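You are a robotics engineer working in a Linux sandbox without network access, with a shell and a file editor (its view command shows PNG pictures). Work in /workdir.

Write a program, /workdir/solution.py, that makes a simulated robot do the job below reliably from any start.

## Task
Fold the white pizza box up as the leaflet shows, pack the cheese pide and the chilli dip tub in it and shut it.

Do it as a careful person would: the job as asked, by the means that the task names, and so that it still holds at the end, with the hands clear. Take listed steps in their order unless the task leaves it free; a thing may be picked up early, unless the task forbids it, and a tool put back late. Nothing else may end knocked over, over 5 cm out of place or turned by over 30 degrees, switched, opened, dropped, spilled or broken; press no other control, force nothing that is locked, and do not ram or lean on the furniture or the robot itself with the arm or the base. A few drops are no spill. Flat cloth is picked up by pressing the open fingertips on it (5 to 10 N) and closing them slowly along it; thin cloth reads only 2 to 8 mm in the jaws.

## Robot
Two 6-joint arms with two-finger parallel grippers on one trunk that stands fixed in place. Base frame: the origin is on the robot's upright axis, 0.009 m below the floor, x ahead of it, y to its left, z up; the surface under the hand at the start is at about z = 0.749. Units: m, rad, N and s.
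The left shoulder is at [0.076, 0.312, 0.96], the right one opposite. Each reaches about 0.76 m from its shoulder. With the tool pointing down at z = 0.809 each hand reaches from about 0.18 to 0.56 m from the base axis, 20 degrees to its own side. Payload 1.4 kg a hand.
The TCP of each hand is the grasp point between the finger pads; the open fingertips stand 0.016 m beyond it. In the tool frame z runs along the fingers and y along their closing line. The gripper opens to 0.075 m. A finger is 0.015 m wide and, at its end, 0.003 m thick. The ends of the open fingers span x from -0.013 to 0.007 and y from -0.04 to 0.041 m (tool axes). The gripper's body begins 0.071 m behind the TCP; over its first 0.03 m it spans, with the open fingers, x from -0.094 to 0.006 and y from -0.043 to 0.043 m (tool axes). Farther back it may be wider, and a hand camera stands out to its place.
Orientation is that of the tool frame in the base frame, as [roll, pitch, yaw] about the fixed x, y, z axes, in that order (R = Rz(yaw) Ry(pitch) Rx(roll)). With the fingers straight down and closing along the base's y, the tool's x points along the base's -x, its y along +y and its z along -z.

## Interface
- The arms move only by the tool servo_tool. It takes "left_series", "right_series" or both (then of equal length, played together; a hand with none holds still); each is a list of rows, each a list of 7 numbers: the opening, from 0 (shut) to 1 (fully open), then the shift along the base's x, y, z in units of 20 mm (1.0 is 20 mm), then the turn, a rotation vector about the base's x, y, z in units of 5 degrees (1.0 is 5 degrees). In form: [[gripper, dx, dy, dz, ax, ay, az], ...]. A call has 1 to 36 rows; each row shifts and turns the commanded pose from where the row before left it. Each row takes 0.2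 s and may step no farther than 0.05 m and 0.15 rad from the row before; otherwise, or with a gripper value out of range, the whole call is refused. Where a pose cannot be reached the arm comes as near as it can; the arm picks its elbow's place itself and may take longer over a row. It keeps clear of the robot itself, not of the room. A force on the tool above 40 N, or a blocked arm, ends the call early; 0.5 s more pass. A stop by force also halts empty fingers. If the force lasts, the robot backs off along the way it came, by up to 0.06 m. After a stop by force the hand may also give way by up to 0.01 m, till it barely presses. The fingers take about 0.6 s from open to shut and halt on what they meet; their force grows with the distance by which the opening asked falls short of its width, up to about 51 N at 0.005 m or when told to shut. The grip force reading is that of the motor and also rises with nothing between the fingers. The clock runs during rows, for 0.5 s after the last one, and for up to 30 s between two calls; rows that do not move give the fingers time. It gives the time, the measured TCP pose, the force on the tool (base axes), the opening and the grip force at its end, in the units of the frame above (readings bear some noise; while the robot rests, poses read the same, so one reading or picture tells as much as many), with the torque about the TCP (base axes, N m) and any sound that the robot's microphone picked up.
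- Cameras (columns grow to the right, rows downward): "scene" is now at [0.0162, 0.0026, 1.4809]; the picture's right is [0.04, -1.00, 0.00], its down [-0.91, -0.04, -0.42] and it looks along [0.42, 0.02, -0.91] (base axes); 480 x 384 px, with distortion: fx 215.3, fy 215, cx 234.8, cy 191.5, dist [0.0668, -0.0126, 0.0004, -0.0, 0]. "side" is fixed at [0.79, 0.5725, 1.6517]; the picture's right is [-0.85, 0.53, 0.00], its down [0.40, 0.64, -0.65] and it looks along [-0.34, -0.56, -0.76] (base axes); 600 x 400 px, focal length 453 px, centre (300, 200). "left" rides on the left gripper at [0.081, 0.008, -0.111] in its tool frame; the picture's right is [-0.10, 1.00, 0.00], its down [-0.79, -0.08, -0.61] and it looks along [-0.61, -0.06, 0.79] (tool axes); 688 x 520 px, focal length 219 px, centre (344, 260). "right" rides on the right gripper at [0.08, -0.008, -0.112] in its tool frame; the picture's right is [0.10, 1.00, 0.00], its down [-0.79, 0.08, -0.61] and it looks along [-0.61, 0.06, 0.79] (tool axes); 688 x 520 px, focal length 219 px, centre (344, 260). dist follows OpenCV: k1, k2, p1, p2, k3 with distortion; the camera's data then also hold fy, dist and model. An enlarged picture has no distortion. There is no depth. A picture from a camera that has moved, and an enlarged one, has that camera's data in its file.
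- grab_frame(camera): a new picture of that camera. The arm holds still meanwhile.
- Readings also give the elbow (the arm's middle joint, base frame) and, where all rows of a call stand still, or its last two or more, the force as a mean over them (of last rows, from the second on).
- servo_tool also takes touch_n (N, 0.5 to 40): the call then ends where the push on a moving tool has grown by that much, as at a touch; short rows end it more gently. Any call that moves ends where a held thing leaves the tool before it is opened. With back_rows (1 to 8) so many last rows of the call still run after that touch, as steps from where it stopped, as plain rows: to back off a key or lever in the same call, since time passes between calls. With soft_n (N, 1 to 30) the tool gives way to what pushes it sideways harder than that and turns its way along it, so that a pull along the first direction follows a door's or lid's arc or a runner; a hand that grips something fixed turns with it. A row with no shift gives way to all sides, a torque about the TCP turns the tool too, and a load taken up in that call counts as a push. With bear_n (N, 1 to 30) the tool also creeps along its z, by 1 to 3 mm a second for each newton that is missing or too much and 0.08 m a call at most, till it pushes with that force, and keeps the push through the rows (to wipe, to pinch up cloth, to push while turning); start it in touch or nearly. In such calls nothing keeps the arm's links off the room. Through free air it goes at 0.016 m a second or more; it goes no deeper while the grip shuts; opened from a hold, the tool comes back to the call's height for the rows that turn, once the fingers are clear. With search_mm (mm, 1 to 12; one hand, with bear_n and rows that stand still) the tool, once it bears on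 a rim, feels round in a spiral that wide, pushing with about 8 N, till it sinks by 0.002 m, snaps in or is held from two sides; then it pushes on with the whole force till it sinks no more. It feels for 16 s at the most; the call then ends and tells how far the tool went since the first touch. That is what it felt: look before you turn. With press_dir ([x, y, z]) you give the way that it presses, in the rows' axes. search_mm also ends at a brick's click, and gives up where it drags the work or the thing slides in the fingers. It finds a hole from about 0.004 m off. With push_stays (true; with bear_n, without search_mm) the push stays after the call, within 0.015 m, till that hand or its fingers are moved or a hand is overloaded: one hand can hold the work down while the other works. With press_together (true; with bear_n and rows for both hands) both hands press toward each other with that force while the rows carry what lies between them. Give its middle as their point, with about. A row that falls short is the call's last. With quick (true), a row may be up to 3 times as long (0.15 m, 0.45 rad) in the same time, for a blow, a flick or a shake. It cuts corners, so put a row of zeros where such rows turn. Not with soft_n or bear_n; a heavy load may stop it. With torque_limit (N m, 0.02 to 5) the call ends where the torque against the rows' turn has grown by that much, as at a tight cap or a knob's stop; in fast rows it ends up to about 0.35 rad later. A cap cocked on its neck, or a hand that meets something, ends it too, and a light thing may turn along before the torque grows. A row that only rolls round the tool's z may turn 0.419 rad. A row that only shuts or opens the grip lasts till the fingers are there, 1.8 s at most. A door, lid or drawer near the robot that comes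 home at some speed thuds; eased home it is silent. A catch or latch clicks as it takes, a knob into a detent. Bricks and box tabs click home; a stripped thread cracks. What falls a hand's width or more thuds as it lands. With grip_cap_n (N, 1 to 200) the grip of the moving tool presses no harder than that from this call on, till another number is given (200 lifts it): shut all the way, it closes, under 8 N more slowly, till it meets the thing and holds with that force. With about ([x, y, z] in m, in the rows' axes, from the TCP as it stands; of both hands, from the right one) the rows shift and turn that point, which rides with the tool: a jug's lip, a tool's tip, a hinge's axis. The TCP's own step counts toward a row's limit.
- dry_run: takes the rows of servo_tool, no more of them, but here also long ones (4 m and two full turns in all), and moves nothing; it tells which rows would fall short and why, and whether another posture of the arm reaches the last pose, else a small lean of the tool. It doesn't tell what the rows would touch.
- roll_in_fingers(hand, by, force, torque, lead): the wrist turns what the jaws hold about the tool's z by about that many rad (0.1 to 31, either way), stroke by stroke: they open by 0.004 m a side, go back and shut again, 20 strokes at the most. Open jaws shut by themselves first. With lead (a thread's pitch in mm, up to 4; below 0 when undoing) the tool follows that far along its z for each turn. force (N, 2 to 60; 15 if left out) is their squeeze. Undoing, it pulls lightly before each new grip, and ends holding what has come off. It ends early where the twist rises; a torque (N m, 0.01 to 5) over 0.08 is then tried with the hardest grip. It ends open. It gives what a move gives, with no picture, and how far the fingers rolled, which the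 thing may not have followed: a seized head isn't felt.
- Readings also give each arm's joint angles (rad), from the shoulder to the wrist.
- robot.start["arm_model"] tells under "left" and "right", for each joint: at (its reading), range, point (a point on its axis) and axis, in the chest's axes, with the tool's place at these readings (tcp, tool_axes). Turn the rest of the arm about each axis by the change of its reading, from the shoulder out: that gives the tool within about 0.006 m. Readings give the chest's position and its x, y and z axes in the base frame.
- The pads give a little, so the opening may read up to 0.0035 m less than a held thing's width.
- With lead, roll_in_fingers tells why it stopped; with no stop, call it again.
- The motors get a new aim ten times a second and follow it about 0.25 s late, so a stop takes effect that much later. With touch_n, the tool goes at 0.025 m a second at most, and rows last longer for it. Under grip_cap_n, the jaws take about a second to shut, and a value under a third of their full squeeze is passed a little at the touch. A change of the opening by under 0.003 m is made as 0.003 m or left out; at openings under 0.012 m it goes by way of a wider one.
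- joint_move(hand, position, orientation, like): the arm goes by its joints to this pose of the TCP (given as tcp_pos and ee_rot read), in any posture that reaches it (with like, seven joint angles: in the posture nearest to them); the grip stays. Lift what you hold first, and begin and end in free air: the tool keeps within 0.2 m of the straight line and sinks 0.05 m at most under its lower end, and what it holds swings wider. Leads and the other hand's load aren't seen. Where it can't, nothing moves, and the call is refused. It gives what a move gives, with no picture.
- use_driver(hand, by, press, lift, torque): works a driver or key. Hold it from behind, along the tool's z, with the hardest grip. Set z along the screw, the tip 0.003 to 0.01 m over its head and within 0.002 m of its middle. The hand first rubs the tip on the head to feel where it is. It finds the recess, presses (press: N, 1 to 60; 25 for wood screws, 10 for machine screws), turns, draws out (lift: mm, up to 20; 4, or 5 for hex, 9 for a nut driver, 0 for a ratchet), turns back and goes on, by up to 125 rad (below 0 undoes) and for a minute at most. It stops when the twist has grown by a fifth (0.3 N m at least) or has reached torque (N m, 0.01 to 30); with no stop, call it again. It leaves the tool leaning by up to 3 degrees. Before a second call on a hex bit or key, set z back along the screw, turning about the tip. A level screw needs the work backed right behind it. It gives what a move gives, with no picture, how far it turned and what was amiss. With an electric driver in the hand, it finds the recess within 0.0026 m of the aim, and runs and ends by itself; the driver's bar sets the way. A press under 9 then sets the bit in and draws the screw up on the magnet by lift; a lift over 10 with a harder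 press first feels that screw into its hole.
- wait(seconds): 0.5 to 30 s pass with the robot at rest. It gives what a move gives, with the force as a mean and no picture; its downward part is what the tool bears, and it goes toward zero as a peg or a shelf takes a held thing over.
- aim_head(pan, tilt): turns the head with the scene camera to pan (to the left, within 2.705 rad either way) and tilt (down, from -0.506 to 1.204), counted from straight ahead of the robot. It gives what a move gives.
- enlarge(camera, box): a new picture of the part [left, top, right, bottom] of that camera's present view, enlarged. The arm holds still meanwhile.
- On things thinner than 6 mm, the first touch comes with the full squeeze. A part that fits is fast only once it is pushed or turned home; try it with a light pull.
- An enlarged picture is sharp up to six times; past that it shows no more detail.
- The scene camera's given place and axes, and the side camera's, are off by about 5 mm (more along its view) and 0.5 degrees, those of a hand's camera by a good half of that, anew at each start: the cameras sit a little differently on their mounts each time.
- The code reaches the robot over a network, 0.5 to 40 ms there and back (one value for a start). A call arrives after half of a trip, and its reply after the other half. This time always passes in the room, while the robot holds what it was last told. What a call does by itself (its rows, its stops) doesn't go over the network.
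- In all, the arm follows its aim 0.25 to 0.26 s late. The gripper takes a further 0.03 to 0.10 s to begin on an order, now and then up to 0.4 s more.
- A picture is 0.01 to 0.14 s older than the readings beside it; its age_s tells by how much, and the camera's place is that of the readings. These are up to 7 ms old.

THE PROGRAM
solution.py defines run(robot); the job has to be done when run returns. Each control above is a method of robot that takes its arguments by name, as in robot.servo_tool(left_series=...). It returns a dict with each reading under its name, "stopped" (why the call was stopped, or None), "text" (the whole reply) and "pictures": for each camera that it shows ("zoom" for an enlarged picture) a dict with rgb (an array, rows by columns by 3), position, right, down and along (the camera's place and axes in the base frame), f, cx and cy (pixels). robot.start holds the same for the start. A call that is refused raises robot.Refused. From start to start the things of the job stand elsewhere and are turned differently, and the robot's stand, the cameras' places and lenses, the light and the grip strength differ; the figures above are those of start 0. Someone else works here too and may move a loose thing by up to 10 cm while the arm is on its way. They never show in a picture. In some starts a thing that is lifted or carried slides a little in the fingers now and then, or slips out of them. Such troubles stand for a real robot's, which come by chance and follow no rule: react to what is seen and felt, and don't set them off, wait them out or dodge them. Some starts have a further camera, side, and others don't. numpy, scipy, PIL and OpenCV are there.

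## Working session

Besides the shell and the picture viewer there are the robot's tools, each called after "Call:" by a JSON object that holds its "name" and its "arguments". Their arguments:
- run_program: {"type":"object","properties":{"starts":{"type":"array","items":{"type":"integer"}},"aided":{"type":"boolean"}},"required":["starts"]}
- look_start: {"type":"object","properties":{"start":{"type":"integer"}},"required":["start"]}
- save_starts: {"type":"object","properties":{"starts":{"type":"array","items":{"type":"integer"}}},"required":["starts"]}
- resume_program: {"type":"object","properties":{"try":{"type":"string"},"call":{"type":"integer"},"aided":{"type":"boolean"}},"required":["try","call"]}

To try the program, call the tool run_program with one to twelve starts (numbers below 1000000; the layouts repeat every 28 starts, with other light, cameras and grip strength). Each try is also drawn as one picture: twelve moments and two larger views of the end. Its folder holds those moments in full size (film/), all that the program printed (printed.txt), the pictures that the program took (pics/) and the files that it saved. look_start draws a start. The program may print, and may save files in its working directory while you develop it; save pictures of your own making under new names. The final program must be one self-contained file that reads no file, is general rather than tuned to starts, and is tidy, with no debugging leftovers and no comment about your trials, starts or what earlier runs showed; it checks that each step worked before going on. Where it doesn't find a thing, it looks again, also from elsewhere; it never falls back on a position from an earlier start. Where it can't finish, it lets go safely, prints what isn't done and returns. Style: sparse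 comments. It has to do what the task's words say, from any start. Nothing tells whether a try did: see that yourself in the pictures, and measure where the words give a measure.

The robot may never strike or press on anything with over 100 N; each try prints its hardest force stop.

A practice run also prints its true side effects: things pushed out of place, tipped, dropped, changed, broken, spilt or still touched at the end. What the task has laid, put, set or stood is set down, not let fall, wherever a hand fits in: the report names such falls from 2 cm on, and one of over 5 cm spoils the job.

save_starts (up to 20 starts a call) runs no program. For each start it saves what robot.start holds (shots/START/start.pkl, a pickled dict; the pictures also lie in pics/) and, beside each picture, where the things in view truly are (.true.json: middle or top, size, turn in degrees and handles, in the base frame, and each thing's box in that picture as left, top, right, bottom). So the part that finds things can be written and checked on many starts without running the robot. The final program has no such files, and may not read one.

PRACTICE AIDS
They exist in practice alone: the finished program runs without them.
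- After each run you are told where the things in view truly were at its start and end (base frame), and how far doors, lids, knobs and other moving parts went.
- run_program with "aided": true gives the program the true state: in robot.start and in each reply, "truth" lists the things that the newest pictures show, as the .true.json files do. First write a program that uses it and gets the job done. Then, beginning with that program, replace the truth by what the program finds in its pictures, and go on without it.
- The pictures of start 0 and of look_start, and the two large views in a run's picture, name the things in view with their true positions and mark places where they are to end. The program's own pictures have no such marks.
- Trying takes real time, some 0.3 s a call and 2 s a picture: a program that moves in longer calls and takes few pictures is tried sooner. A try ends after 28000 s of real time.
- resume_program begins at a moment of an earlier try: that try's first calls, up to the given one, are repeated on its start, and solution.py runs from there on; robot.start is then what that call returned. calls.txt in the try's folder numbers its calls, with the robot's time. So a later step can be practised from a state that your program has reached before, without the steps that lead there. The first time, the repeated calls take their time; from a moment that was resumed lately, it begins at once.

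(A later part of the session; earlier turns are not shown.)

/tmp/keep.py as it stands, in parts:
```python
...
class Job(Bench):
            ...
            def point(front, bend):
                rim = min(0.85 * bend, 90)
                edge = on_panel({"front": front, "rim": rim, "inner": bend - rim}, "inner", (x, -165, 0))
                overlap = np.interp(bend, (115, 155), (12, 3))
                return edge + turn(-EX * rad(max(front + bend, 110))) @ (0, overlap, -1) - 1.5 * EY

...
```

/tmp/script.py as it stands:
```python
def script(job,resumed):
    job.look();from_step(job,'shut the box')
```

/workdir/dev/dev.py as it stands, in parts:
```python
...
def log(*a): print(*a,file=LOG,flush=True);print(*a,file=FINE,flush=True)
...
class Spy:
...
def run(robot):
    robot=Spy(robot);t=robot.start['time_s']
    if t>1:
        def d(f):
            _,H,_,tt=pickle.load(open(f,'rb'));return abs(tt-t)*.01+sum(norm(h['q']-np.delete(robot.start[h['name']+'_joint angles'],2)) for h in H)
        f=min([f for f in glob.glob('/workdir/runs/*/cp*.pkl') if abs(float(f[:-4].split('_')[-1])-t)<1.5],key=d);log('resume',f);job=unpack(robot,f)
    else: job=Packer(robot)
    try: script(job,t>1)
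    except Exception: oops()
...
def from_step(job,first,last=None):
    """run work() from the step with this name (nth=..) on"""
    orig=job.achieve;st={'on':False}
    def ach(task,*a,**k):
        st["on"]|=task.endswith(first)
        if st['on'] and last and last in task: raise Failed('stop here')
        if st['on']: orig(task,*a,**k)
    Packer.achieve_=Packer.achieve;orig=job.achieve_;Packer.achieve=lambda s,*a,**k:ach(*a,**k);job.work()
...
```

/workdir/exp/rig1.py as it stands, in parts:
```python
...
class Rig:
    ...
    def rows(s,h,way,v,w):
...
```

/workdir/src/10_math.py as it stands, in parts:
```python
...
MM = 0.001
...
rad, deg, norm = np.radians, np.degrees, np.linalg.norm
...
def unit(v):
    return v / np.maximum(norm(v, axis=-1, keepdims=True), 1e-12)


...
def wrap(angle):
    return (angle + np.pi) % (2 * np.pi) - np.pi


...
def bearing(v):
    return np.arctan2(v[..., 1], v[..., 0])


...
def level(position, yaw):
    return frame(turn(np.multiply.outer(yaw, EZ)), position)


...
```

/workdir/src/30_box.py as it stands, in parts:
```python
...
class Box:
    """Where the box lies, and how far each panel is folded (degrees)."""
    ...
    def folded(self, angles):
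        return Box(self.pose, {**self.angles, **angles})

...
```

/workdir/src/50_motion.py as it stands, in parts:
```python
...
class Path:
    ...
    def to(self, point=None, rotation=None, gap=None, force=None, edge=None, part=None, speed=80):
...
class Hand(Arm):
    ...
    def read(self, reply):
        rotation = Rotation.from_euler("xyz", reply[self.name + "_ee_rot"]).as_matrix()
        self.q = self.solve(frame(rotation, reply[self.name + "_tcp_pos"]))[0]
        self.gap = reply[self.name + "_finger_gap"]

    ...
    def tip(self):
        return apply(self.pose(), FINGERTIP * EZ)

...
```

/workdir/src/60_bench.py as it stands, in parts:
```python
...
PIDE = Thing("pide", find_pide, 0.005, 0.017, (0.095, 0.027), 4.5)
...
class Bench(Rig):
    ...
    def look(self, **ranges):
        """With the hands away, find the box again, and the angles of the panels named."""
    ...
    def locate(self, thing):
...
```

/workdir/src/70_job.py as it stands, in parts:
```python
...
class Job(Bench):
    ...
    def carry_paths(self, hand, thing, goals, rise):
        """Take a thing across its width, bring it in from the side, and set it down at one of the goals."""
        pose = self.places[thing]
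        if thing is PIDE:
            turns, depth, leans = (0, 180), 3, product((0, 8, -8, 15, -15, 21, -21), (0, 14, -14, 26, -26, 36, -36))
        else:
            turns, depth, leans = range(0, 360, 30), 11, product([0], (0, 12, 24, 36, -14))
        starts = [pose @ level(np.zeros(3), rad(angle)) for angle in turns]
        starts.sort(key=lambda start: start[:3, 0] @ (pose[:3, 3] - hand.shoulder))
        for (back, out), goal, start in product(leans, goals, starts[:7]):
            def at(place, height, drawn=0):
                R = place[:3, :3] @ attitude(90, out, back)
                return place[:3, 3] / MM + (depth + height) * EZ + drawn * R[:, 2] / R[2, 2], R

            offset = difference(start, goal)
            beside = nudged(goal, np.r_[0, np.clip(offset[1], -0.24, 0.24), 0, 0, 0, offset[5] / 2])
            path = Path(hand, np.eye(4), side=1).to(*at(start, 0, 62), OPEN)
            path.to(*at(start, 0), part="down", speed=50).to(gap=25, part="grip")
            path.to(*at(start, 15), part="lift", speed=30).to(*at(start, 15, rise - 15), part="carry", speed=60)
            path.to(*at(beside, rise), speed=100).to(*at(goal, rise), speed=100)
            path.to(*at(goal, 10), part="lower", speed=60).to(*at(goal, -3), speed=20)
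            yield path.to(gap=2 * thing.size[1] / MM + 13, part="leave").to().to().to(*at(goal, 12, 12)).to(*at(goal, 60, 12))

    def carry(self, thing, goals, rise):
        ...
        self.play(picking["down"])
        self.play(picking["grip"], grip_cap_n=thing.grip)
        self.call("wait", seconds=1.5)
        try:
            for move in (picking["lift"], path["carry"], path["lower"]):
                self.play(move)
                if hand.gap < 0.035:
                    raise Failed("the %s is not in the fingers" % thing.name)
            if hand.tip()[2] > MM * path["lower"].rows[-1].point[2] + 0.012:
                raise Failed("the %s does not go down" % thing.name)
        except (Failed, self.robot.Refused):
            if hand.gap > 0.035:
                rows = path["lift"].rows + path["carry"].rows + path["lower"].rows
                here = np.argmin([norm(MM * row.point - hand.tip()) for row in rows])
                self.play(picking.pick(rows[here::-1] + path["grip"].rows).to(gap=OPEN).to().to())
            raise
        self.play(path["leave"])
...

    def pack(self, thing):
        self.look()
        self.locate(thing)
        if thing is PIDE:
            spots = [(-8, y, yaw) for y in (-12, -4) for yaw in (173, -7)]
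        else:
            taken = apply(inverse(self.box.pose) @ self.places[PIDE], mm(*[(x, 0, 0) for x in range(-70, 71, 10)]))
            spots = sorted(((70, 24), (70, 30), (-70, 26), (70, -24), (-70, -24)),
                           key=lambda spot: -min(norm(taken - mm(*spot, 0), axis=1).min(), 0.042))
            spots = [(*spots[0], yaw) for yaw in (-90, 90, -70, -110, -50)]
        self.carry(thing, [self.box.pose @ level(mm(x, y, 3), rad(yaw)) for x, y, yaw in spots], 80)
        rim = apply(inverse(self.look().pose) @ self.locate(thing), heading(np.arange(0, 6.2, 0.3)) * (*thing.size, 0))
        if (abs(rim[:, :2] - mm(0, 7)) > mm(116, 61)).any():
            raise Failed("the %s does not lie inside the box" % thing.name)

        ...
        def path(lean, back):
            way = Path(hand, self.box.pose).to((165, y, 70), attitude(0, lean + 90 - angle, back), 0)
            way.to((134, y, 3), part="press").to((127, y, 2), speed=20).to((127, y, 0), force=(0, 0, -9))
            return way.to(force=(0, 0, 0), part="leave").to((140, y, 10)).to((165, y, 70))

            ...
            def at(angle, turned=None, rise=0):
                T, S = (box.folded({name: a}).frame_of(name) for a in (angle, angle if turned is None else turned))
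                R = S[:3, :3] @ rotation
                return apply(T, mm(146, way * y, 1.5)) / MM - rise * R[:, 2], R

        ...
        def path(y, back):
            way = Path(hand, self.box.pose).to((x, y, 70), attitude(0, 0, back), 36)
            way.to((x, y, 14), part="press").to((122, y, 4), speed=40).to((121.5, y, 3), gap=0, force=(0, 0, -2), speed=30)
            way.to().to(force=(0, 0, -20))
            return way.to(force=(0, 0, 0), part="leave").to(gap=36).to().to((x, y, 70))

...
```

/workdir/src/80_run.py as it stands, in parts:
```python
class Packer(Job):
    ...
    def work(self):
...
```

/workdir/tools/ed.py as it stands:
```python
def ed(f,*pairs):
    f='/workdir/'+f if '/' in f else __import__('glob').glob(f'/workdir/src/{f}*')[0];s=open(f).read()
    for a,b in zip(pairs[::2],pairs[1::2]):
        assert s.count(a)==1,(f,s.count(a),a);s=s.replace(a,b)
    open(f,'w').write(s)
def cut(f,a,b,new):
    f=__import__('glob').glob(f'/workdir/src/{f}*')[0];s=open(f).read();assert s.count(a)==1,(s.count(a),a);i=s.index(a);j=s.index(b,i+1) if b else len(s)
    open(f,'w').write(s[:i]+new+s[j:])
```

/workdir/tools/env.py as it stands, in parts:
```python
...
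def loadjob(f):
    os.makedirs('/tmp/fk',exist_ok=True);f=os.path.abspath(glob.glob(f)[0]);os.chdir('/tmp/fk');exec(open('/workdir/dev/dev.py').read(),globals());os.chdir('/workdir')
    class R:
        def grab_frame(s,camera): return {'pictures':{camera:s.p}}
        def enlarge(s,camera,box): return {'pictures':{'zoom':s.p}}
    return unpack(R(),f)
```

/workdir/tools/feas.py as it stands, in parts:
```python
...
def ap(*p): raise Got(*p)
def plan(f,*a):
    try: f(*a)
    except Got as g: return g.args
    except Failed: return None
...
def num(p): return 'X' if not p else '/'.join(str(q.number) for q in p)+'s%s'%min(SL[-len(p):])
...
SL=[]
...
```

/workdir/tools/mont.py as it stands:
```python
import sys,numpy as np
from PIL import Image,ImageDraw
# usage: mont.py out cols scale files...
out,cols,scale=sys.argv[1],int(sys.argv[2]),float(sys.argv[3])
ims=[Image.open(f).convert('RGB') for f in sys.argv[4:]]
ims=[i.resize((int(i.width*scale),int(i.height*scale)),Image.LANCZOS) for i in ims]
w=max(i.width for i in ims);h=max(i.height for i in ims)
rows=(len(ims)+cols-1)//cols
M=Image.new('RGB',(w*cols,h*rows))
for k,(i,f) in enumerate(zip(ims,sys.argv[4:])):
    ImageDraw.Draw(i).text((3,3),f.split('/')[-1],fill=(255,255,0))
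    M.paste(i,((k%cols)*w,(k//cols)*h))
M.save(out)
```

```bash
cd /workdir && cat $(ls -d runs/* | tail -1)/log.txt | cut -c1-150
```

```text
resume /workdir/runs/053_start22/cp398_898.pkl
   look 399 207/288 [373.  -3.] -90 [-4.  2.] front=90 rim=90 inner=90 back=28 lid=17 flap=75 RS=89 RF=95 RB=87 RW=84 LS=89 LF=94 LB=87 LW=90
   found pide [654. 375.] 69 [-16. -10.] 71.0 0
    plan left 11 #96
   found pide [648. 386.] 77 [-22.   1.] 71.0 0
    plan left 18 #192
   found pide [646. 380.] 79 [-23.  -6.] 71.0 0
     l.down (646 382 745) e(-1 -4 0) F(0 0 0)  back=38 LW=86 box+[-5  6 -3  2 -1]
     l.grip (651 381 747) e(4 -4 3) F(-1 0 0) g44 
     l.lift (646 381 747) e(-1 -4 -12) F(-2 0 3) g42 
   !! 413 stopped in row 3 (left hand): the held thing left the tool; the commanded pose is now the measured one
     l.carry (363 5 825) e(2 0 2) F(0 -1 -1)  RB=89
ERROR Failed('the pide is not in the fingers') [('pack', 1290), ('carry', 1250)]
   look 417 209/288 [374.  -3.] -90 [-3.  2.] front=90/89? rim=90/86? inner=90/93? back=28/38? lid=17/12? flap=75/75? RS=89/91? RF=95/90? RB=87/89? RW
AGAIN pack the pide
   look 418 208/288 [374.  -3.] -90 [-3.  2.] front=90/89? rim=90/86? inner=90/93? back=28/38? lid=17/12? flap=75/75? RS=89/91? RF=95/90? RB=87/89? RW
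   found pide [646. 380.] 64 [-14.  -8.] 64.0 0
    plan left 11 #96
   found pide [635. 382.] 71 [-24.  -7.] 64.0 0
    plan left 9 #80
   found pide [638. 395.] 73 [-21.   7.] 64.0 0
    plan left 11 #96
   found pide [642. 389.] 71 [-17.   1.] 64.0 0
     l.down (638 393 746) e(0 -2 1) F(0 0 0) 
     l.grip (639 391 745) e(1 -4 0) F(0 0 -1) g49 
     l.lift (633 392 746) e(-5 -3 -14) F(-1 -1 2) g47 
     l.carry (360 11 819) e(-2 6 -4) F(0 -1 1) g47 
     l.lower (363 9 740) e(1 3 1) F(0 -1 0) g47  box+[ 0 -2  0  0  0]
     l.leave (363 15 810) e(-2 1 -5) F(0 1 2) 
   look 440 204/290 [373.  -5.] -90 [-3.  2.] front=90/89? rim=90/86? inner=90/93? back=28/38? lid=17/12? flap=75/75? RS=89/91? RF=95/90? RB=87/89? RW
   found pide [354. -36.] 75 [-8. -1.] -106.0 0
ERROR Failed('the pide does not lie inside the box') [('pack', 1293)]
   look 446 207/290 [373.  -5.] -90 [-3.  2.] front=90/89? rim=90/86? inner=90/93? back=28/38? lid=17/12? flap=75/75? RS=89/91? RF=95/90? RB=87/89? RW
AGAIN pack the pide
   look 447 203/290 [373.  -5.] -90 [-3.  2.] front=90/89? rim=90/86? inner=90/93? back=28/38? lid=17/12? flap=75/75? RS=89/91? RF=95/90? RB=87/89? RW
   found pide [354. -36.] 75 [-8. -1.] -106.0 0
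    plan right 7 #114
   found pide [357. -38.] 73 [-5. -3.] -106.0 0
     r.down (356 -36 747) e(3 0 3) F(0 0 -1) 
     r.grip (354 -37 745) e(0 -1 0) F(0 0 0) g50 
     r.lift (351 -38 752) e(-2 -2 -7) F(0 0 3) g50  box+[ 1 -2  0  1  0]
     r.carry (361 3 820) e(0 0 -3) F(0 0 1) g50 
     r.lower (361 4 744) e(0 2 5) F(0 0 -2) g50 
     r.leave (359 1 809) e(-4 -2 -6) F(0 0 2) 
   look 462 209/289 [375.  -7.] -89 [-3.  2.] front=90/89? rim=90/86? inner=90/93? back=28/38? lid=17/12? flap=75/75? RS=89/91? RF=95/90? RB=87/89? RW
   found pide [360.   8.] 84 [-8.  1.] -96.0 0
== CP 465 pack the pide t 1016 real 1002
   look 466 211/289 [375.  -7.] -89 [-3.  2.] front=90/89? rim=90/86? inner=90/93? back=28/38? lid=17/12? flap=75/75? RS=89/91? RF=95/90? RB=87/89? RW
   found tub [ 518. -292.] 0 [-6.  4.] 176.0 0
    plan right 4 #0
   found tub [ 516. -286.] 0 [-7. 10.] 176.0 0
     r.down (519 -292 752) e(1 0 4) F(0 0 -1) g73 
     r.grip (518 -292 749) e(0 0 1) F(0 0 0) g47 
     r.lift (512 -292 755) e(-5 0 -8) F(0 0 2) g47 
     r.carry (397 -77 831) e(-2 0 0) F(0 0 0) g47 
     r.lower (400 -76 754) e(0 0 6) F(0 0 -2) g47 
     r.leave (398 -76 819) e(-1 0 -4) F(0 0 2) 
   look 480 209/289 [375.  -7.] -89 [-3.  2.] front=90/89? rim=90/86? inner=90/93? back=28/37? lid=17/12? flap=75/75? RS=89/91? RF=95/90? RB=87/89? RW
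   found tub [408. -82.] 0 [-3.  1.] 177.0 0
== CP 482 pack the tub t 1045 real 1028
    plan right 22 #1
    plan left 13 #1
    sight left 26 141 33.3
    sight right 17 39 81.8
ERROR Failed('the box is not where it was seen') [('shut', 1664), ('approach', 1303)]
   look 491 0/395 [375.  -7.] -89 [-3.  2.] front=90/89? rim=90/86? inner=90/93? back=41/37? lid=-2/12? flap=104/75? RS=89/91? RF=95/90? RB=87/89? RW=
AGAIN shut the box
    plan right 22 #1
    plan left 13 #1
    sight left 29 134 33.5
    sight right 28 58 74.7
ERROR Failed('the box is not where it was seen') [('shut', 1664), ('approach', 1303)]
   look 500 0/289 [375.  -7.] -89 [-3.  2.] front=90/89? rim=90/86? inner=90/93? back=39/37? lid=1/12? flap=90/75? RS=89/91? RF=95/90? RB=87/89? RW=84
AGAIN shut the box
    plan right 22 #1
    plan left 13 #1
    sight left 32 106 37.3
    sight right 28 55 126.6
ERROR Failed('the box is not where it was seen') [('shut', 1664), ('approach', 1303)]
   look 509 0/288 [375.  -7.] -89 [-3.  2.] front=90/89? rim=90/86? inner=90/93? back=40/37? lid=0/12? flap=90/75? RS=89/91? RF=95/90? RB=87/89? RW=84
AGAIN shut the box
    plan right 22 #1
    plan left 13 #1
    sight left 32 141 33.6
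    sight right 37 49 88.6
ERROR Failed('the box is not where it was seen') [('shut', 1664), ('approach', 1303)]
   look 518 0/288 [375.  -7.] -89 [-3.  2.] front=90/89? rim=90/86? inner=90/93? back=40/37? lid=0/12? flap=90/75? RS=89/91? RF=95/90? RB=87/89? RW=84
AGAIN shut the box
ERROR Failed('it did not work in 4 tries') [('from_step', 1868), ('work', 1762), ('<lambda>', 1868), ('ach', 1867), ('achieve', 1710)]
```

```bash
cd /workdir && grep -E '^ *39[0-9]' runs/053_start20/calls.txt | cut -c1-110; ls runs/053_start20/cp39*; grep -n -i refus runs/053_start20/log.txt | head
```

```text
390 885.3 s servo_tool
391 889.7 s servo_tool
392 893.8 s servo_tool
393 893.8 s enlarge
394 896.6 s grab_frame
395 896.7 s enlarge
396 897.4 s enlarge
397 897.8 s grab_frame
398 898.3 s enlarge
399 899.5 s enlarge
runs/053_start20/cp393_894.pkl
runs/053_start20/cp395_894.pkl
```

```bash
cd /workdir && python3 - <<'E'
exec(open('tools/ed.py').read())
s=open('dev/dev.py').read()
i=s.index("        def d(f):");j=s.index("log('resume',f)")
s=s[:i]+"        f=glob.glob(f'/workdir/runs/{FROM}_*.pkl')[0];"+s[j:]
open('dev/dev.py','w').write(s)
E
tools/build <<'E'
FROM='053_start20/cp395'
def script(job,resumed):
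    if resumed: from_step(job,'pide')
    else: job.work()
E
```

```text
(no output)
```

Call:
{"name": "resume_program", "arguments": {"try": "053_start20", "call": 395, "aided": true}}

```text
start 20: the program ran to its end; ended at 1030 s after 67 calls; force stops 0; side effects: none; picture: runs/068_start20/film.png
truly, at the start (base frame, m): white pizza box middle [0.525, 0.017, 0.739], turned 71.0 degrees; cheese pide middle [0.669, 0.385, 0.754], turned 71.0 degrees; white pizza box inside top [0.523, 0.017, 0.74], turned 71.0 degrees; chilli dip tub middle [0.523, -0.296, 0.753], turned 176.0 degrees; white pizza box left lid wing middle [0.305, -0.048, 0.739], turned to 0.0 degrees (shut 90.0, open 0.0); white pizza box left back ear middle [0.389, -0.088, 0.739], turned to 0.0 degrees (shut 90.0, open 0.0); white pizza box left side middle [0.477, -0.119, 0.739], turned to 0.0 degrees (shut 90.0, open 0.0); white pizza box lid middle [0.352, 0.078, 0.739], turned to 0.0 degrees (shut 90.0, open 0.0); white pizza box back wall middle [0.436, 0.048, 0.739], turned to -0.0 degrees (shut 90.0, open 0.0); white pizza box lid flap middle [0.272, 0.106, 0.739], turned to 0.0 degrees (shut 90.0, open 0.0); white pizza box left front ear middle [0.568, -0.151, 0.739], turned to -0.0 degrees (shut 90.0, open 0.0); white pizza box front wall middle [0.614, -0.015, 0.739], turned to -0.0 degrees (shut 90.0, open 0.0); white pizza box right lid wing middle [0.394, 0.205, 0.739], turned to 0.0 degrees (shut 90.0, open 0.0); white pizza box wall top middle [0.638, -0.023, 0.739], turned to -0.0 degrees (shut 90.0, open 0.0); white pizza box right back ear middle [0.485, 0.183, 0.739], turned to 0.0 degrees (shut 90.0, open 0.0); white pizza box inner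 wall middle [0.662, -0.032, 0.739], turned to -0.0 degrees (shut 90.0, open 0.0)
truly, at the end (base frame, m): 
truly, parts that move: white pizza box left lid wing turns from 90 (shut) to 0 (open) degrees: 0 at the start, 0 to 86.1 on the way, 86.1 at the end; white pizza box left back ear turns from 90 (shut) to 0 (open) degrees: 0 at the start, 0 to 86.6 on the way, 86.6 at the end; white pizza box left side turns from 90 (shut) to 0 (open) degrees: 0 at the start, 0 to 89.1 on the way, 89.1 at the end; white pizza box lid turns from 90 (shut) to 0 (open) degrees: 0 at the start, 0 to 12.1 on the way, 12.1 at the end; white pizza box back wall turns from 90 (shut) to 0 (open) degrees: -0 at the start, -0 to 38.4 on the way, 38.4 at the end; white pizza box lid flap turns from 90 (shut) to 0 (open) degrees: 0 at the start, 0 to 75.1 on the way, 75.1 at the end; white pizza box left front ear turns from 90 (shut) to 0 (open) degrees: -0 at the start, -0 to -0 on the way, -0 at the end; white pizza box front wall turns from 90 (shut) to 0 (open) degrees: -0 at the start, -0 to 89.4 on the way, 89.4 at the end
Trouble (pack the pide): the pide is not in the fingers
Trouble (pack the pide): the pide is not in the fingers
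Trouble (pack the pide): the pide is not where it was seen
Trouble (pack the pide): no way for the hand within reach
Trouble (pack the pide): the pide is not where it was seen
```

```bash
cd /workdir && cat $(ls -d runs/* | tail -1)/log.txt | cut -c1-130
```

```text
resume /workdir/runs/053_start20/cp395_894.pkl
   look 396 241/292 [377.  -4.] -90 [-0.  1.] front=90 rim=90 inner=90 back=30 lid=17 flap=75 RS=89 RF=95 RB=90 RW=85 LS=89 LF=91 
   found pide [666. 383.] 69 [-4. -2.] 71.0 0
    plan left 4 #304
   found pide [664. 376.] 69 [ -5. -10.] 71.0 0
     l.down (674 380 755) e(9 -3 18) F(1 0 -3) 
     l.grip (678 381 753) e(12 -2 16) F(-1 0 -2) g46 
     l.lift (674 378 753) e(8 -5 1) F(-3 0 2) g45 
   !! 406 stopped in row 3 (left hand): the held thing left the tool; the commanded pose is now the measured one
     l.carry (365 5 816) e(0 1 1) F(0 0 -1) 
ERROR Failed('the pide is not in the fingers') [('pack', 1290), ('carry', 1250)]
   look 410 242/292 [376.  -4.] -90 [-1.  1.] front=90/89? rim=90/86? inner=90 back=30/38? lid=17/12? flap=75/75? RS=89/91? RF=95 
AGAIN pack the pide
   look 411 242/292 [377.  -4.] -90 [-0.  1.] front=90/89? rim=90/86? inner=90 back=30/38? lid=17/12? flap=75/75? RS=89/91? RF=95 
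   found pide [679. 386.] 66 [-3. -2.] 65.0 0
    plan left -1 #208
   found pide [678. 381.] 64 [-4. -6.] 65.0 0
     l.down (683 385 752) e(4 -1 15) F(1 1 -3) 
     l.grip (685 385 750) e(6 0 13) F(0 0 -2) g50 
     l.lift (680 385 751) e(1 0 -1) F(0 0 0) g50 
   !! 422 stopped in row 9 (left hand): the held thing left the tool; the commanded pose is now the measured one
     l.carry (362 7 815) e(-2 4 1) F(0 0 0) 
ERROR Failed('the pide is not in the fingers') [('pack', 1290), ('carry', 1250)]
   look 426 246/292 [377.  -4.] -90 [-0.  1.] front=90/89? rim=90/86? inner=90 back=30/38? lid=17/12? flap=75/75? RS=89/91? RF=95 
AGAIN pack the pide
   look 427 239/292 [377.  -4.] -90 [-0.  1.] front=90/89? rim=90/86? inner=90 back=30/38? lid=17/12? flap=75/75? RS=89/91? RF=95 
    plan left 31 #1
   found pide [566. 373.] 62 [-123.  -12.] 65.0 0
    plan left 6 #12
ERROR Failed('the pide is not where it was seen') [('pack', 1290), ('carry', 1236)]
   look 439 243/292 [377.  -4.] -90 [-0.  1.] front=90/89? rim=90/86? inner=90 back=30/38? lid=17/12? flap=75/75? RS=89/91? RF=95 
AGAIN pack the pide
   look 440 249/292 [376.  -4.] -90 [-1.  1.] front=90/89? rim=90/86? inner=90 back=30/38? lid=17/12? flap=75/75? RS=89/91? RF=95 
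    plan left 31 #1
   found pide [580. 503.] 99 [-109.  118.] 65.0 0
  why 0 left reach -1.06 carry [-0.42  1.36  0.24  1.61  1.64  1.43] things -1 leave h46
  why 131 left reach -0.04 leave [0.56 0.86 1.61 0.77 1.34 2.1 ] things 2 leave h76
  why 262 left reach -3.34 carry [-0.55  1.47  0.24  1.94  1.35  1.18] things -11 leave h76 plate -21 grip h250
  why 393 right reach -8.51 carry [-0.96  1.43  0.24  1.45  1.62 -2.39] things -1 leave h46
  why 524 right reach -12.78 carry [-1.03  1.48  0.24  1.68  1.58  0.66] things -10 leave h61
  why 655 right reach -5.22 grip [-0.94  1.58  0.24  0.78  1.74 -2.47] things -8 leave h46
ERROR Failed('no way for the hand within reach') [('pack', 1290), ('carry', 1230), ('best', 749)]
   look 449 245/292 [377.  -4.] -90 [-0.  1.] front=90/89? rim=90/86? inner=90 back=30/38? lid=17/12? flap=75/75? RS=89/91? RF=95 
AGAIN pack the pide
   look 450 249/292 [376.  -4.] -90 [-1.  1.] front=90/89? rim=90/86? inner=90 back=30/38? lid=17/12? flap=75/75? RS=89/91? RF=95 
    plan left 31 #1
   found pide [560. 456.] 51 [-129.   71.] 65.0 0
    plan left 3 #24
ERROR Failed('the pide is not where it was seen') [('pack', 1290), ('carry', 1236)]
   look 462 242/292 [377.  -4.] -90 [-0.  1.] front=90/89? rim=90/86? inner=90 back=30/38? lid=17/12? flap=75/75? RS=89/91? RF=95 
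AGAIN pack the pide
ERROR Failed('it did not work in 5 tries') [('from_step', 1866), ('work', 1761), ('<lambda>', 1866), ('ach', 1865), ('achieve', 17
```

```bash
cd /workdir && ls runs/068_start20/pics/*.png | xargs -n1 basename | tr '\n' ' '; P=runs/068_start20/pics; python3 tools/mont.py pics/m0.png 3 0.62 $(ls $P/*left.png | head -3) $(ls $P/*zoom.png | sed -n '2p;8p;9p')
```

```text
450_zoom.png 451_zoom.png 452_scene.png 453_zoom.png 456_left.png 465_zoom.png 466_zoom.png 467_scene.png 468_zoom.png 469_zoom.png 472_left.png 481_zoom.png 482_zoom.png 483_scene.png 484_zoom.png 487_left.png 491_left.png 494_zoom.png 495_zoom.png 496_scene.png 497_zoom.png 500_left.png 504_zoom.png 505_zoom.png 506_scene.png 507_zoom.png 510_left.png 514_left.png 517_zoom.png 
```

View /workdir/pics/m0.png

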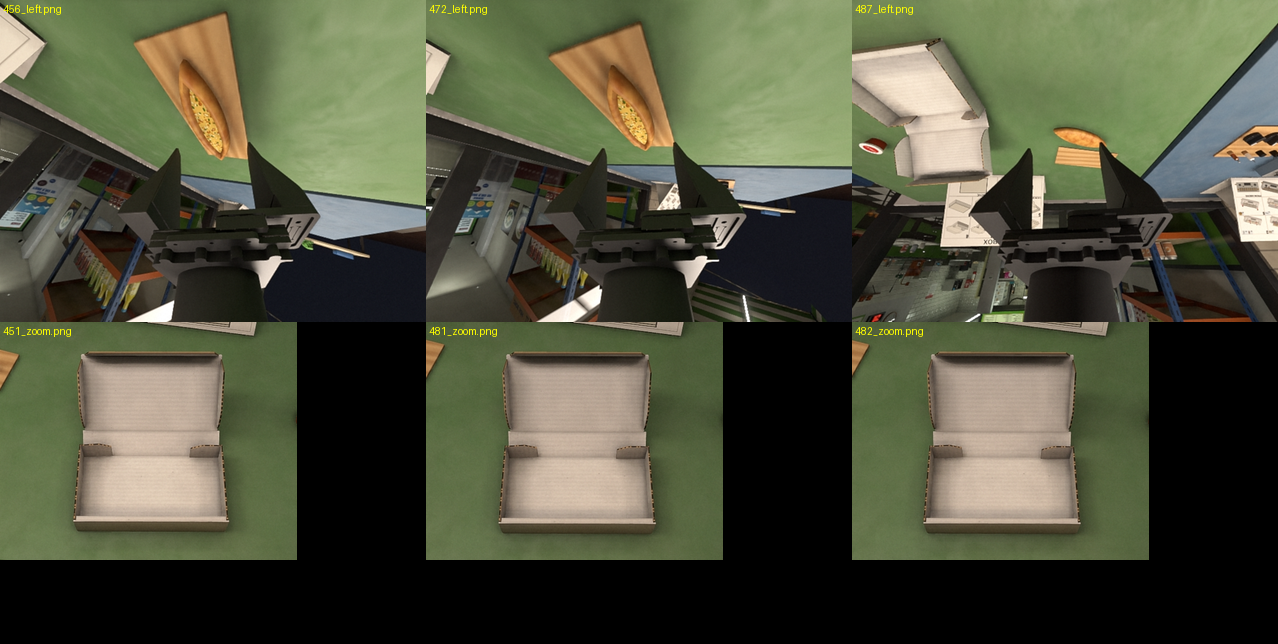

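```bash
cd /workdir && python3 - <<'E'
exec(open('tools/ed.py').read())
ed('70','''            turns, depth, leans = (0, 180), 3, product((0, 8, -8, 15, -15, 21, -21), (0, 14, -14, 26, -26, 36, -36))
''','''            slants = (0, 6, -6) if rise > 20 else (0, 8, -8, 14, -14, 20, -20)
            turns, depth, leans = (0, 180), 3, product(slants, (0, 14, -14, 26, -26, 36, 45))
''','''            path.to(*at(start, 0), part="down", speed=50).to(gap=25, part="grip")
            path.to(*at(start, 15), part="lift", speed=30).to(*at(start, 15, rise - 15), part="carry", speed=60)
''','''            path.to(*at(start, abs(back) / 2), part="down", speed=50).to(*at(start, 0), 25, part="grip")
            path.to(*at(start, 12), part="lift", speed=30).to(*at(start, 12, rise - 12), part="carry", speed=60)
''','''    def pack(self, thing):
        self.look()
        self.locate(thing)
        if thing is PIDE:
''','''    def draw_pide_in(self):
        """Turn a pide that lies far off and crosswise toward the hand, without lifting it clear."""
        for _ in range(2):
            pose = self.places[PIDE]
            way = min((pose[:3, 3] - hand.shoulder for hand in self.hands), key=norm) * [1, 1, 0]
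            across = wrap(2 * (bearing(pose[:3, 0]) - bearing(way))) / 2
            if norm(way) < 0.65 - 0.09 * abs(across):
                return
            self.carry(PIDE, [level(pose[:3, 3] - 0.02 * unit(way), bearing(way) + across / 3 + a) for a in (0, np.pi)], 12)
            self.locate(PIDE)

    def pack(self, thing):
        self.look()
        self.locate(thing)
        if thing is PIDE:
            self.draw_pide_in()
''','''            if hand.tip()[2] > MM * path["lower"].rows[-1].point[2] + 0.012:''','''            if rise > 20 and hand.tip()[2] > MM * path["lower"].rows[-1].point[2] + 0.012:''')
E
cat > /tmp/t4.py <<'E'
exec(open('/workdir/tools/feas.py').read().split('def one(')[0])
def one(a):
    r,an,k=a;F=sorted(glob.glob('/workdir/runs/053*/cp66_*'));j=loadjob(F[k%8]);globals()['log']=lambda *a:SL.append(a[2]) if 'plan' in a[0] else None;globals()['why']=lambda *a:0
    j.travel=lambda r,*p:ap(*p);j.clutter=np.zeros((1,3));j.box=Box(level([.372,0,j.table],rad(-90))).folded({**EARS,**ROLL,'back':32,'lid':17,'right wing':90,'left wing':90,'flap':75})
    j.places={PIDE:level(np.r_[.076+r,.312,j.table+.005],rad(an))};j.look=lambda:0;j.locate=lambda t:0
    p=plan(j.pack,PIDE);return ('D' if r>=.65-.09*abs(rad(an)) else '')+num(p)
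with Pool(2) as P:
  for r in (.5,.53,.56,.59,.62,.65): print(r,*P.map(one,[(r,an,k) for k,an in enumerate((-85,-65,-45,-20,0,20,45,65,85))]),sep='\t')
E
export OMP_NUM_THREADS=1; python3 /tmp/t4.py; tools/rebuild
```

```text
0.5	43s12	12s9	12s5	12s9	12s9	12s9	12s9	12s9	125s3
0.53	D118s27	6s4	24s3	12s9	24s3	24s3	24s3	24s3	D42s4
0.56	D182s22	D22s17	44s9	24s3	24s3	24s3	24s3	D42s32	D154s19
0.59	DX	D70s3	D26s8	24s3	44s9	44s9	D22s7	D50s12	DX
0.62	DX	D82s3	D82s4	D22s25	44s4	D26s20	D54s18	D106s12	DX
0.65	DX	D190s11	D194s8	D26s20	D26s13	D110s7	D110s15	D166s12	DX
```

Call:
{"name": "resume_program", "arguments": {"try": "053_start20", "call": 395, "aided": true}}

```text
start 20: the program crashed; ended at 897 s after 0 calls; force stops 0; side effects: none; picture: runs/069_start20/film.png
truly, at the start (base frame, m): white pizza box middle [0.525, 0.017, 0.739], turned 71.0 degrees; cheese pide middle [0.669, 0.385, 0.754], turned 71.0 degrees; white pizza box inside top [0.523, 0.017, 0.74], turned 71.0 degrees; chilli dip tub middle [0.523, -0.296, 0.753], turned 176.0 degrees; white pizza box left lid wing middle [0.305, -0.048, 0.739], turned to 0.0 degrees (shut 90.0, open 0.0); white pizza box left back ear middle [0.389, -0.088, 0.739], turned to 0.0 degrees (shut 90.0, open 0.0); white pizza box left side middle [0.477, -0.119, 0.739], turned to 0.0 degrees (shut 90.0, open 0.0); white pizza box lid middle [0.352, 0.078, 0.739], turned to 0.0 degrees (shut 90.0, open 0.0); white pizza box back wall middle [0.436, 0.048, 0.739], turned to -0.0 degrees (shut 90.0, open 0.0); white pizza box lid flap middle [0.272, 0.106, 0.739], turned to 0.0 degrees (shut 90.0, open 0.0); white pizza box left front ear middle [0.568, -0.151, 0.739], turned to -0.0 degrees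 (shut 90.0, open 0.0); white pizza box front wall middle [0.614, -0.015, 0.739], turned to -0.0 degrees (shut 90.0, open 0.0); white pizza box right lid wing middle [0.394, 0.205, 0.739], turned to 0.0 degrees (shut 90.0, open 0.0); white pizza box wall top middle [0.638, -0.023, 0.739], turned to -0.0 degrees (shut 90.0, open 0.0); white pizza box right back ear middle [0.485, 0.183, 0.739], turned to 0.0 degrees (shut 90.0, open 0.0); white pizza box inner wall middle [0.662, -0.032, 0.739], turned to -0.0 degrees (shut 90.0, open 0.0)
truly, at the end (base frame, m): white pizza box middle [0.377, -0.005, 0.739], turned -90.0 degrees; cheese pide middle [0.669, 0.385, 0.754], turned 71.0 degrees; white pizza box inside top [0.379, -0.005, 0.74], turned -90.0 degrees; chilli dip tub middle [0.523, -0.296, 0.753], turned 176.0 degrees
truly, parts that move: white pizza box left lid wing turns from 90 (shut) to 0 (open) degrees: 0 at the start, 0 to 0 on the way, 0 at the end; white pizza box left back ear turns from 90 (shut) to 0 (open) degrees: 0 at the start, 0 to 0 on the way, 0 at the end; white pizza box left side turns from 90 (shut) to 0 (open) degrees: 0 at the start, 0 to 0 on the way, 0 at the end; white pizza box lid turns from 90 (shut) to 0 (open) degrees: 0 at the start, 0 to 0 on the way, 0 at the end; white pizza box back wall turns from 90 (shut) to 0 (open) degrees: -0 at the start, -0 to -0 on the way, -0 at the end; white pizza box lid flap turns from 90 (shut) to 0 (open) degrees: 0 at the start, 0 to 0 on the way, 0 at the end; white pizza box left front ear turns from 90 (shut) to 0 (open) degrees: -0 at the start, -0 to -0 on the way, -0 at the end; white pizza box front wall turns from 90 (shut) to 0 (open) degrees: -0 at the start, -0 to -0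 on the way, -0 at the end
Traceback (most recent call last):
  File "solution.py", line 1855, in run
    f=glob.glob(f'/workdir/runs/{FROM}_*.pkl')[0];log('resume',f);job=unpack(robot,f)
                                 ^^^^
NameError: name 'FROM' is not defined
```

```bash
cd /workdir && cat $(ls -d runs/* | tail -1)/log.txt | cut -c1-130
```

```text
(no output)
```

```bash
cd /workdir && cat tools/build tools/rebuild tools/final; cat > tools/build <<'E'
#!/bin/sh
cd /workdir; cat > dev/script.py; cat src/[1-8]*.py dev/dev.py dev/script.py > solution.py; python3 -m py_compile solution.py
E
cat > tools/rebuild <<'E'
#!/bin/sh
cd /workdir; cat src/[1-8]*.py dev/dev.py dev/script.py > solution.py; python3 -m py_compile solution.py
E
tools/build <<'E'
FROM='053_start20/cp395'
def script(job,resumed):
    if resumed: from_step(job,'pide')
    else: job.work()
E
```

```text
#!/bin/bash
# dev build: sources + dev shim + script from stdin
cd /workdir; cat src/*.py dev/dev.py - > solution.py; python3 -c "compile(open('solution.py').read(),'s','exec')"
#!/bin/bash
cd /workdir; sed -n '/^def script/,$p' solution.py > /tmp/script.py; tools/build < /tmp/script.py
#!/bin/bash
cd /workdir; cat src/*.py | grep -v '#dev$' | cat -s | python3 -c "
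import sys,re
s=sys.stdin.read()
s=re.sub(r'\n+(?=(def|class) )','\n\n\n',s)
s=re.sub(r'(\n    [^\n]*)\n+(?=[A-Za-z])',r'\1\n\n\n',s)
open('solution.py','w').write(s.rstrip()+'\n');compile(s,'s','exec')"
```

Call:
{"name": "resume_program", "arguments": {"try": "053_start20", "call": 395, "aided": true}}

```text
start 20: the program ran to its end; ended at 1040 s after 68 calls; force stops 0; side effects: none; picture: runs/070_start20/film.png
truly, at the start (base frame, m): white pizza box middle [0.525, 0.017, 0.739], turned 71.0 degrees; cheese pide middle [0.669, 0.385, 0.754], turned 71.0 degrees; white pizza box inside top [0.523, 0.017, 0.74], turned 71.0 degrees; chilli dip tub middle [0.523, -0.296, 0.753], turned 176.0 degrees; white pizza box left lid wing middle [0.305, -0.048, 0.739], turned to 0.0 degrees (shut 90.0, open 0.0); white pizza box left back ear middle [0.389, -0.088, 0.739], turned to 0.0 degrees (shut 90.0, open 0.0); white pizza box left side middle [0.477, -0.119, 0.739], turned to 0.0 degrees (shut 90.0, open 0.0); white pizza box lid middle [0.352, 0.078, 0.739], turned to 0.0 degrees (shut 90.0, open 0.0); white pizza box back wall middle [0.436, 0.048, 0.739], turned to -0.0 degrees (shut 90.0, open 0.0); white pizza box lid flap middle [0.272, 0.106, 0.739], turned to 0.0 degrees (shut 90.0, open 0.0); white pizza box left front ear middle [0.568, -0.151, 0.739], turned to -0.0 degrees (shut 90.0, open 0.0); white pizza box front wall middle [0.614, -0.015, 0.739], turned to -0.0 degrees (shut 90.0, open 0.0); white pizza box right lid wing middle [0.394, 0.205, 0.739], turned to 0.0 degrees (shut 90.0, open 0.0); white pizza box wall top middle [0.638, -0.023, 0.739], turned to -0.0 degrees (shut 90.0, open 0.0); white pizza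 box right back ear middle [0.485, 0.183, 0.739], turned to 0.0 degrees (shut 90.0, open 0.0); white pizza box inner wall middle [0.662, -0.032, 0.739], turned to -0.0 degrees (shut 90.0, open 0.0)
truly, at the end (base frame, m): white pizza box middle [0.374, -0.004, 0.739], turned -92.0 degrees; cheese pide middle [0.372, -0.004, 0.751], turned -98.0 degrees; white pizza box inside top [0.375, -0.004, 0.74], turned -92.0 degrees; chilli dip tub middle [0.402, -0.073, 0.756], turned 170.0 degrees
truly, parts that move: white pizza box left lid wing turns from 90 (shut) to 0 (open) degrees: 0 at the start, 0 to 87.6 on the way, 87.6 at the end; white pizza box left back ear turns from 90 (shut) to 0 (open) degrees: 0 at the start, 0 to 86.6 on the way, 86.5 at the end; white pizza box left side turns from 90 (shut) to 0 (open) degrees: 0 at the start, 0 to 89.5 on the way, 89.5 at the end; white pizza box lid turns from 90 (shut) to 0 (open) degrees: 0 at the start, 0 to 93.7 on the way, 93.6 at the end; white pizza box back wall turns from 90 (shut) to 0 (open) degrees: -0 at the start, -0 to 90.6 on the way, 87.2 at the end; white pizza box lid flap turns from 90 (shut) to 0 (open) degrees: 0 at the start, 0 to 107.1 on the way, 86 at the end; white pizza box left front ear turns from 90 (shut) to 0 (open) degrees: -0 at the start, -0 to 89.6 on the way, 89.6 at the end; white pizza box front wall turns from 90 (shut) to 0 (open) degrees: -0 at the start, -0 to 89.4 on the way, 89.4 at the end
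```

```bash
cd /workdir && cat $(ls -d runs/* | tail -1)/log.txt | cut -c1-130
```

```text
resume /workdir/runs/053_start20/cp395_894.pkl
   look 396 241/292 [377.  -4.] -90 [-0.  1.] front=90 rim=90 inner=90 back=30 lid=17 flap=75 RS=89 RF=95 RB=90 RW=85 LS=89 LF=91 
   found pide [666. 383.] 69 [-4. -2.] 71.0 0
    plan left 3 #106
   found pide [666. 378.] 69 [-4. -7.] 71.0 0
     l.down (669 379 751) e(4 -4 7) F(1 0 -2) 
     l.grip (673 381 750) e(7 -2 13) F(1 1 -3) g56 
     l.lift (670 380 750) e(4 -3 2) F(0 0 -1) g51 
     l.carry (645 378 744) e(-1 -3 -5) F(-1 0 1) g51 
     l.lower (651 378 744) e(5 -2 10) F(1 0 -2) g51 
     l.leave (633 374 799) e(-3 -5 -10) F(-2 0 3) 
   found pide [660. 390.] 30 [-4. -3.] 29.0 0
    plan left 8 #44
   found pide [660. 386.] 28 [-4. -6.] 29.0 0
     l.down (665 385 742) e(5 -4 5) F(0 0 -2) g73 
     l.grip (666 387 742) e(6 -3 6) F(1 0 -1) g49 
     l.lift (662 387 743) e(2 -3 -6) F(-1 0 1) g49 
     l.carry (372 8 811) e(-1 4 -4) F(0 0 1) g49 
     l.lower (374 4 737) e(1 1 5) F(0 -2 -2) g49 
     l.leave (372 12 800) e(-2 -1 -7) F(0 1 3) 
   look 424 240/293 [376.  -5.] -90 [-0.  0.] front=90/89? rim=90/86? inner=90 back=30/38? lid=17/12? flap=75/75? RS=89/91? RF=95 
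   found pide [371.  -5.] 84 [-3.  0.] -96.0 0
== CP 427 pack the pide t 955 real 62
   look 428 240/293 [376.  -5.] -90 [-0.  0.] front=90/89? rim=90/86? inner=90 back=30/38? lid=17/12? flap=75/75? RS=89/91? RF=95 
   found tub [ 522. -294.] 0 [-2.  2.] 176.0 0
    plan right 6 #35
   found tub [ 580. -322.] 0 [-4.  2.] 172.0 0
    plan right 6 #35
   found tub [ 581. -323.] 0 [-3.  0.] 172.0 0
     r.down (577 -320 741) e(-3 1 2) F(0 0 0) 
     r.grip (579 -319 740) e(-1 3 0) F(0 0 0) g47 
     r.lift (574 -319 742) e(-6 3 -10) F(-1 0 3) g47 
     r.carry (404 -73 821) e(-2 2 -2) F(0 -1 1) g47 
     r.lower (405 -72 744) e(-1 3 4) F(0 0 -2) g47 
     r.leave (402 -74 809) e(-1 0 -6) F(0 -1 3) 
   look 445 240/293 [376.  -5.] -90 [-0.  0.] front=90/89? rim=90/86? inner=90 back=30/38? lid=17/12? flap=75/75? RS=89/91? RF=95 
   found tub [408. -74.] 0 [ 0. -2.] 172.0 0
== CP 447 pack the tub t 990 real 96
    plan right 22 #1
    plan left 13 #1
    sight left 208 204 1.1
     l.down (45 -65 37) e(-5 2 0) F(0 1 -1) r.down (84 177 41) e(-1 -3 -4) F(2 -2 0) 
     l.grip (46 -66 35) e(-4 1 -2) F(0 0 0) g16 
     r.fold (44 -20 108) e(-1 -2 -2) F(2 -2 -1)  back=91 lid=59
     l.tuck (49 -67 38) e(-1 1 -1) F(0 0 0) g10 r.tuck (41 -15 108) e(-4 9 7) F(1 -2 -3)  back=83 lid=67 flap=107 box+[-1  1  0 -2
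     l.lower (47 -72 37) e(-3 -4 -2) F(1 1 1) g11 r.lower (41 -25 89) e(-4 7 6) F(1 -2 -2)  back=86 lid=73 flap=97 box+[-4  1  0  
     l.enter (45 -71 38) e(-5 -3 -1) F(1 -1 4) g12 r.enter (41 -26 80) e(-4 9 6) F(0 -1 -3)  lid=78 flap=100
     l.shut (45 -72 38) e(-5 -4 -1) F(0 1 -1) g13 r.shut (42 -29 67) e(-3 7 3) F(1 -1 -3)  lid=84
     l.leave (85 -94 72) e(-5 1 -3) F(1 -2 3)  flap=91 box+[ 2 -1  0 -1  0]
     r.press (45 -34 45) e(0 4 0) F(1 0 -7)  back=89 lid=94 flap=87
     r.leave (63 -40 101) e(-2 -2 -4) F(3 0 3)  back=87
   look 463 185/233 [374.  -6.] -92 [-0. -2.] front=90/89? rim=90/86? inner=90/93? back=88/87? lid=92/94? flap=88/86? RS=89/91? RF
    dark 6
== CP 463 shut the box t 1040 real 158
```

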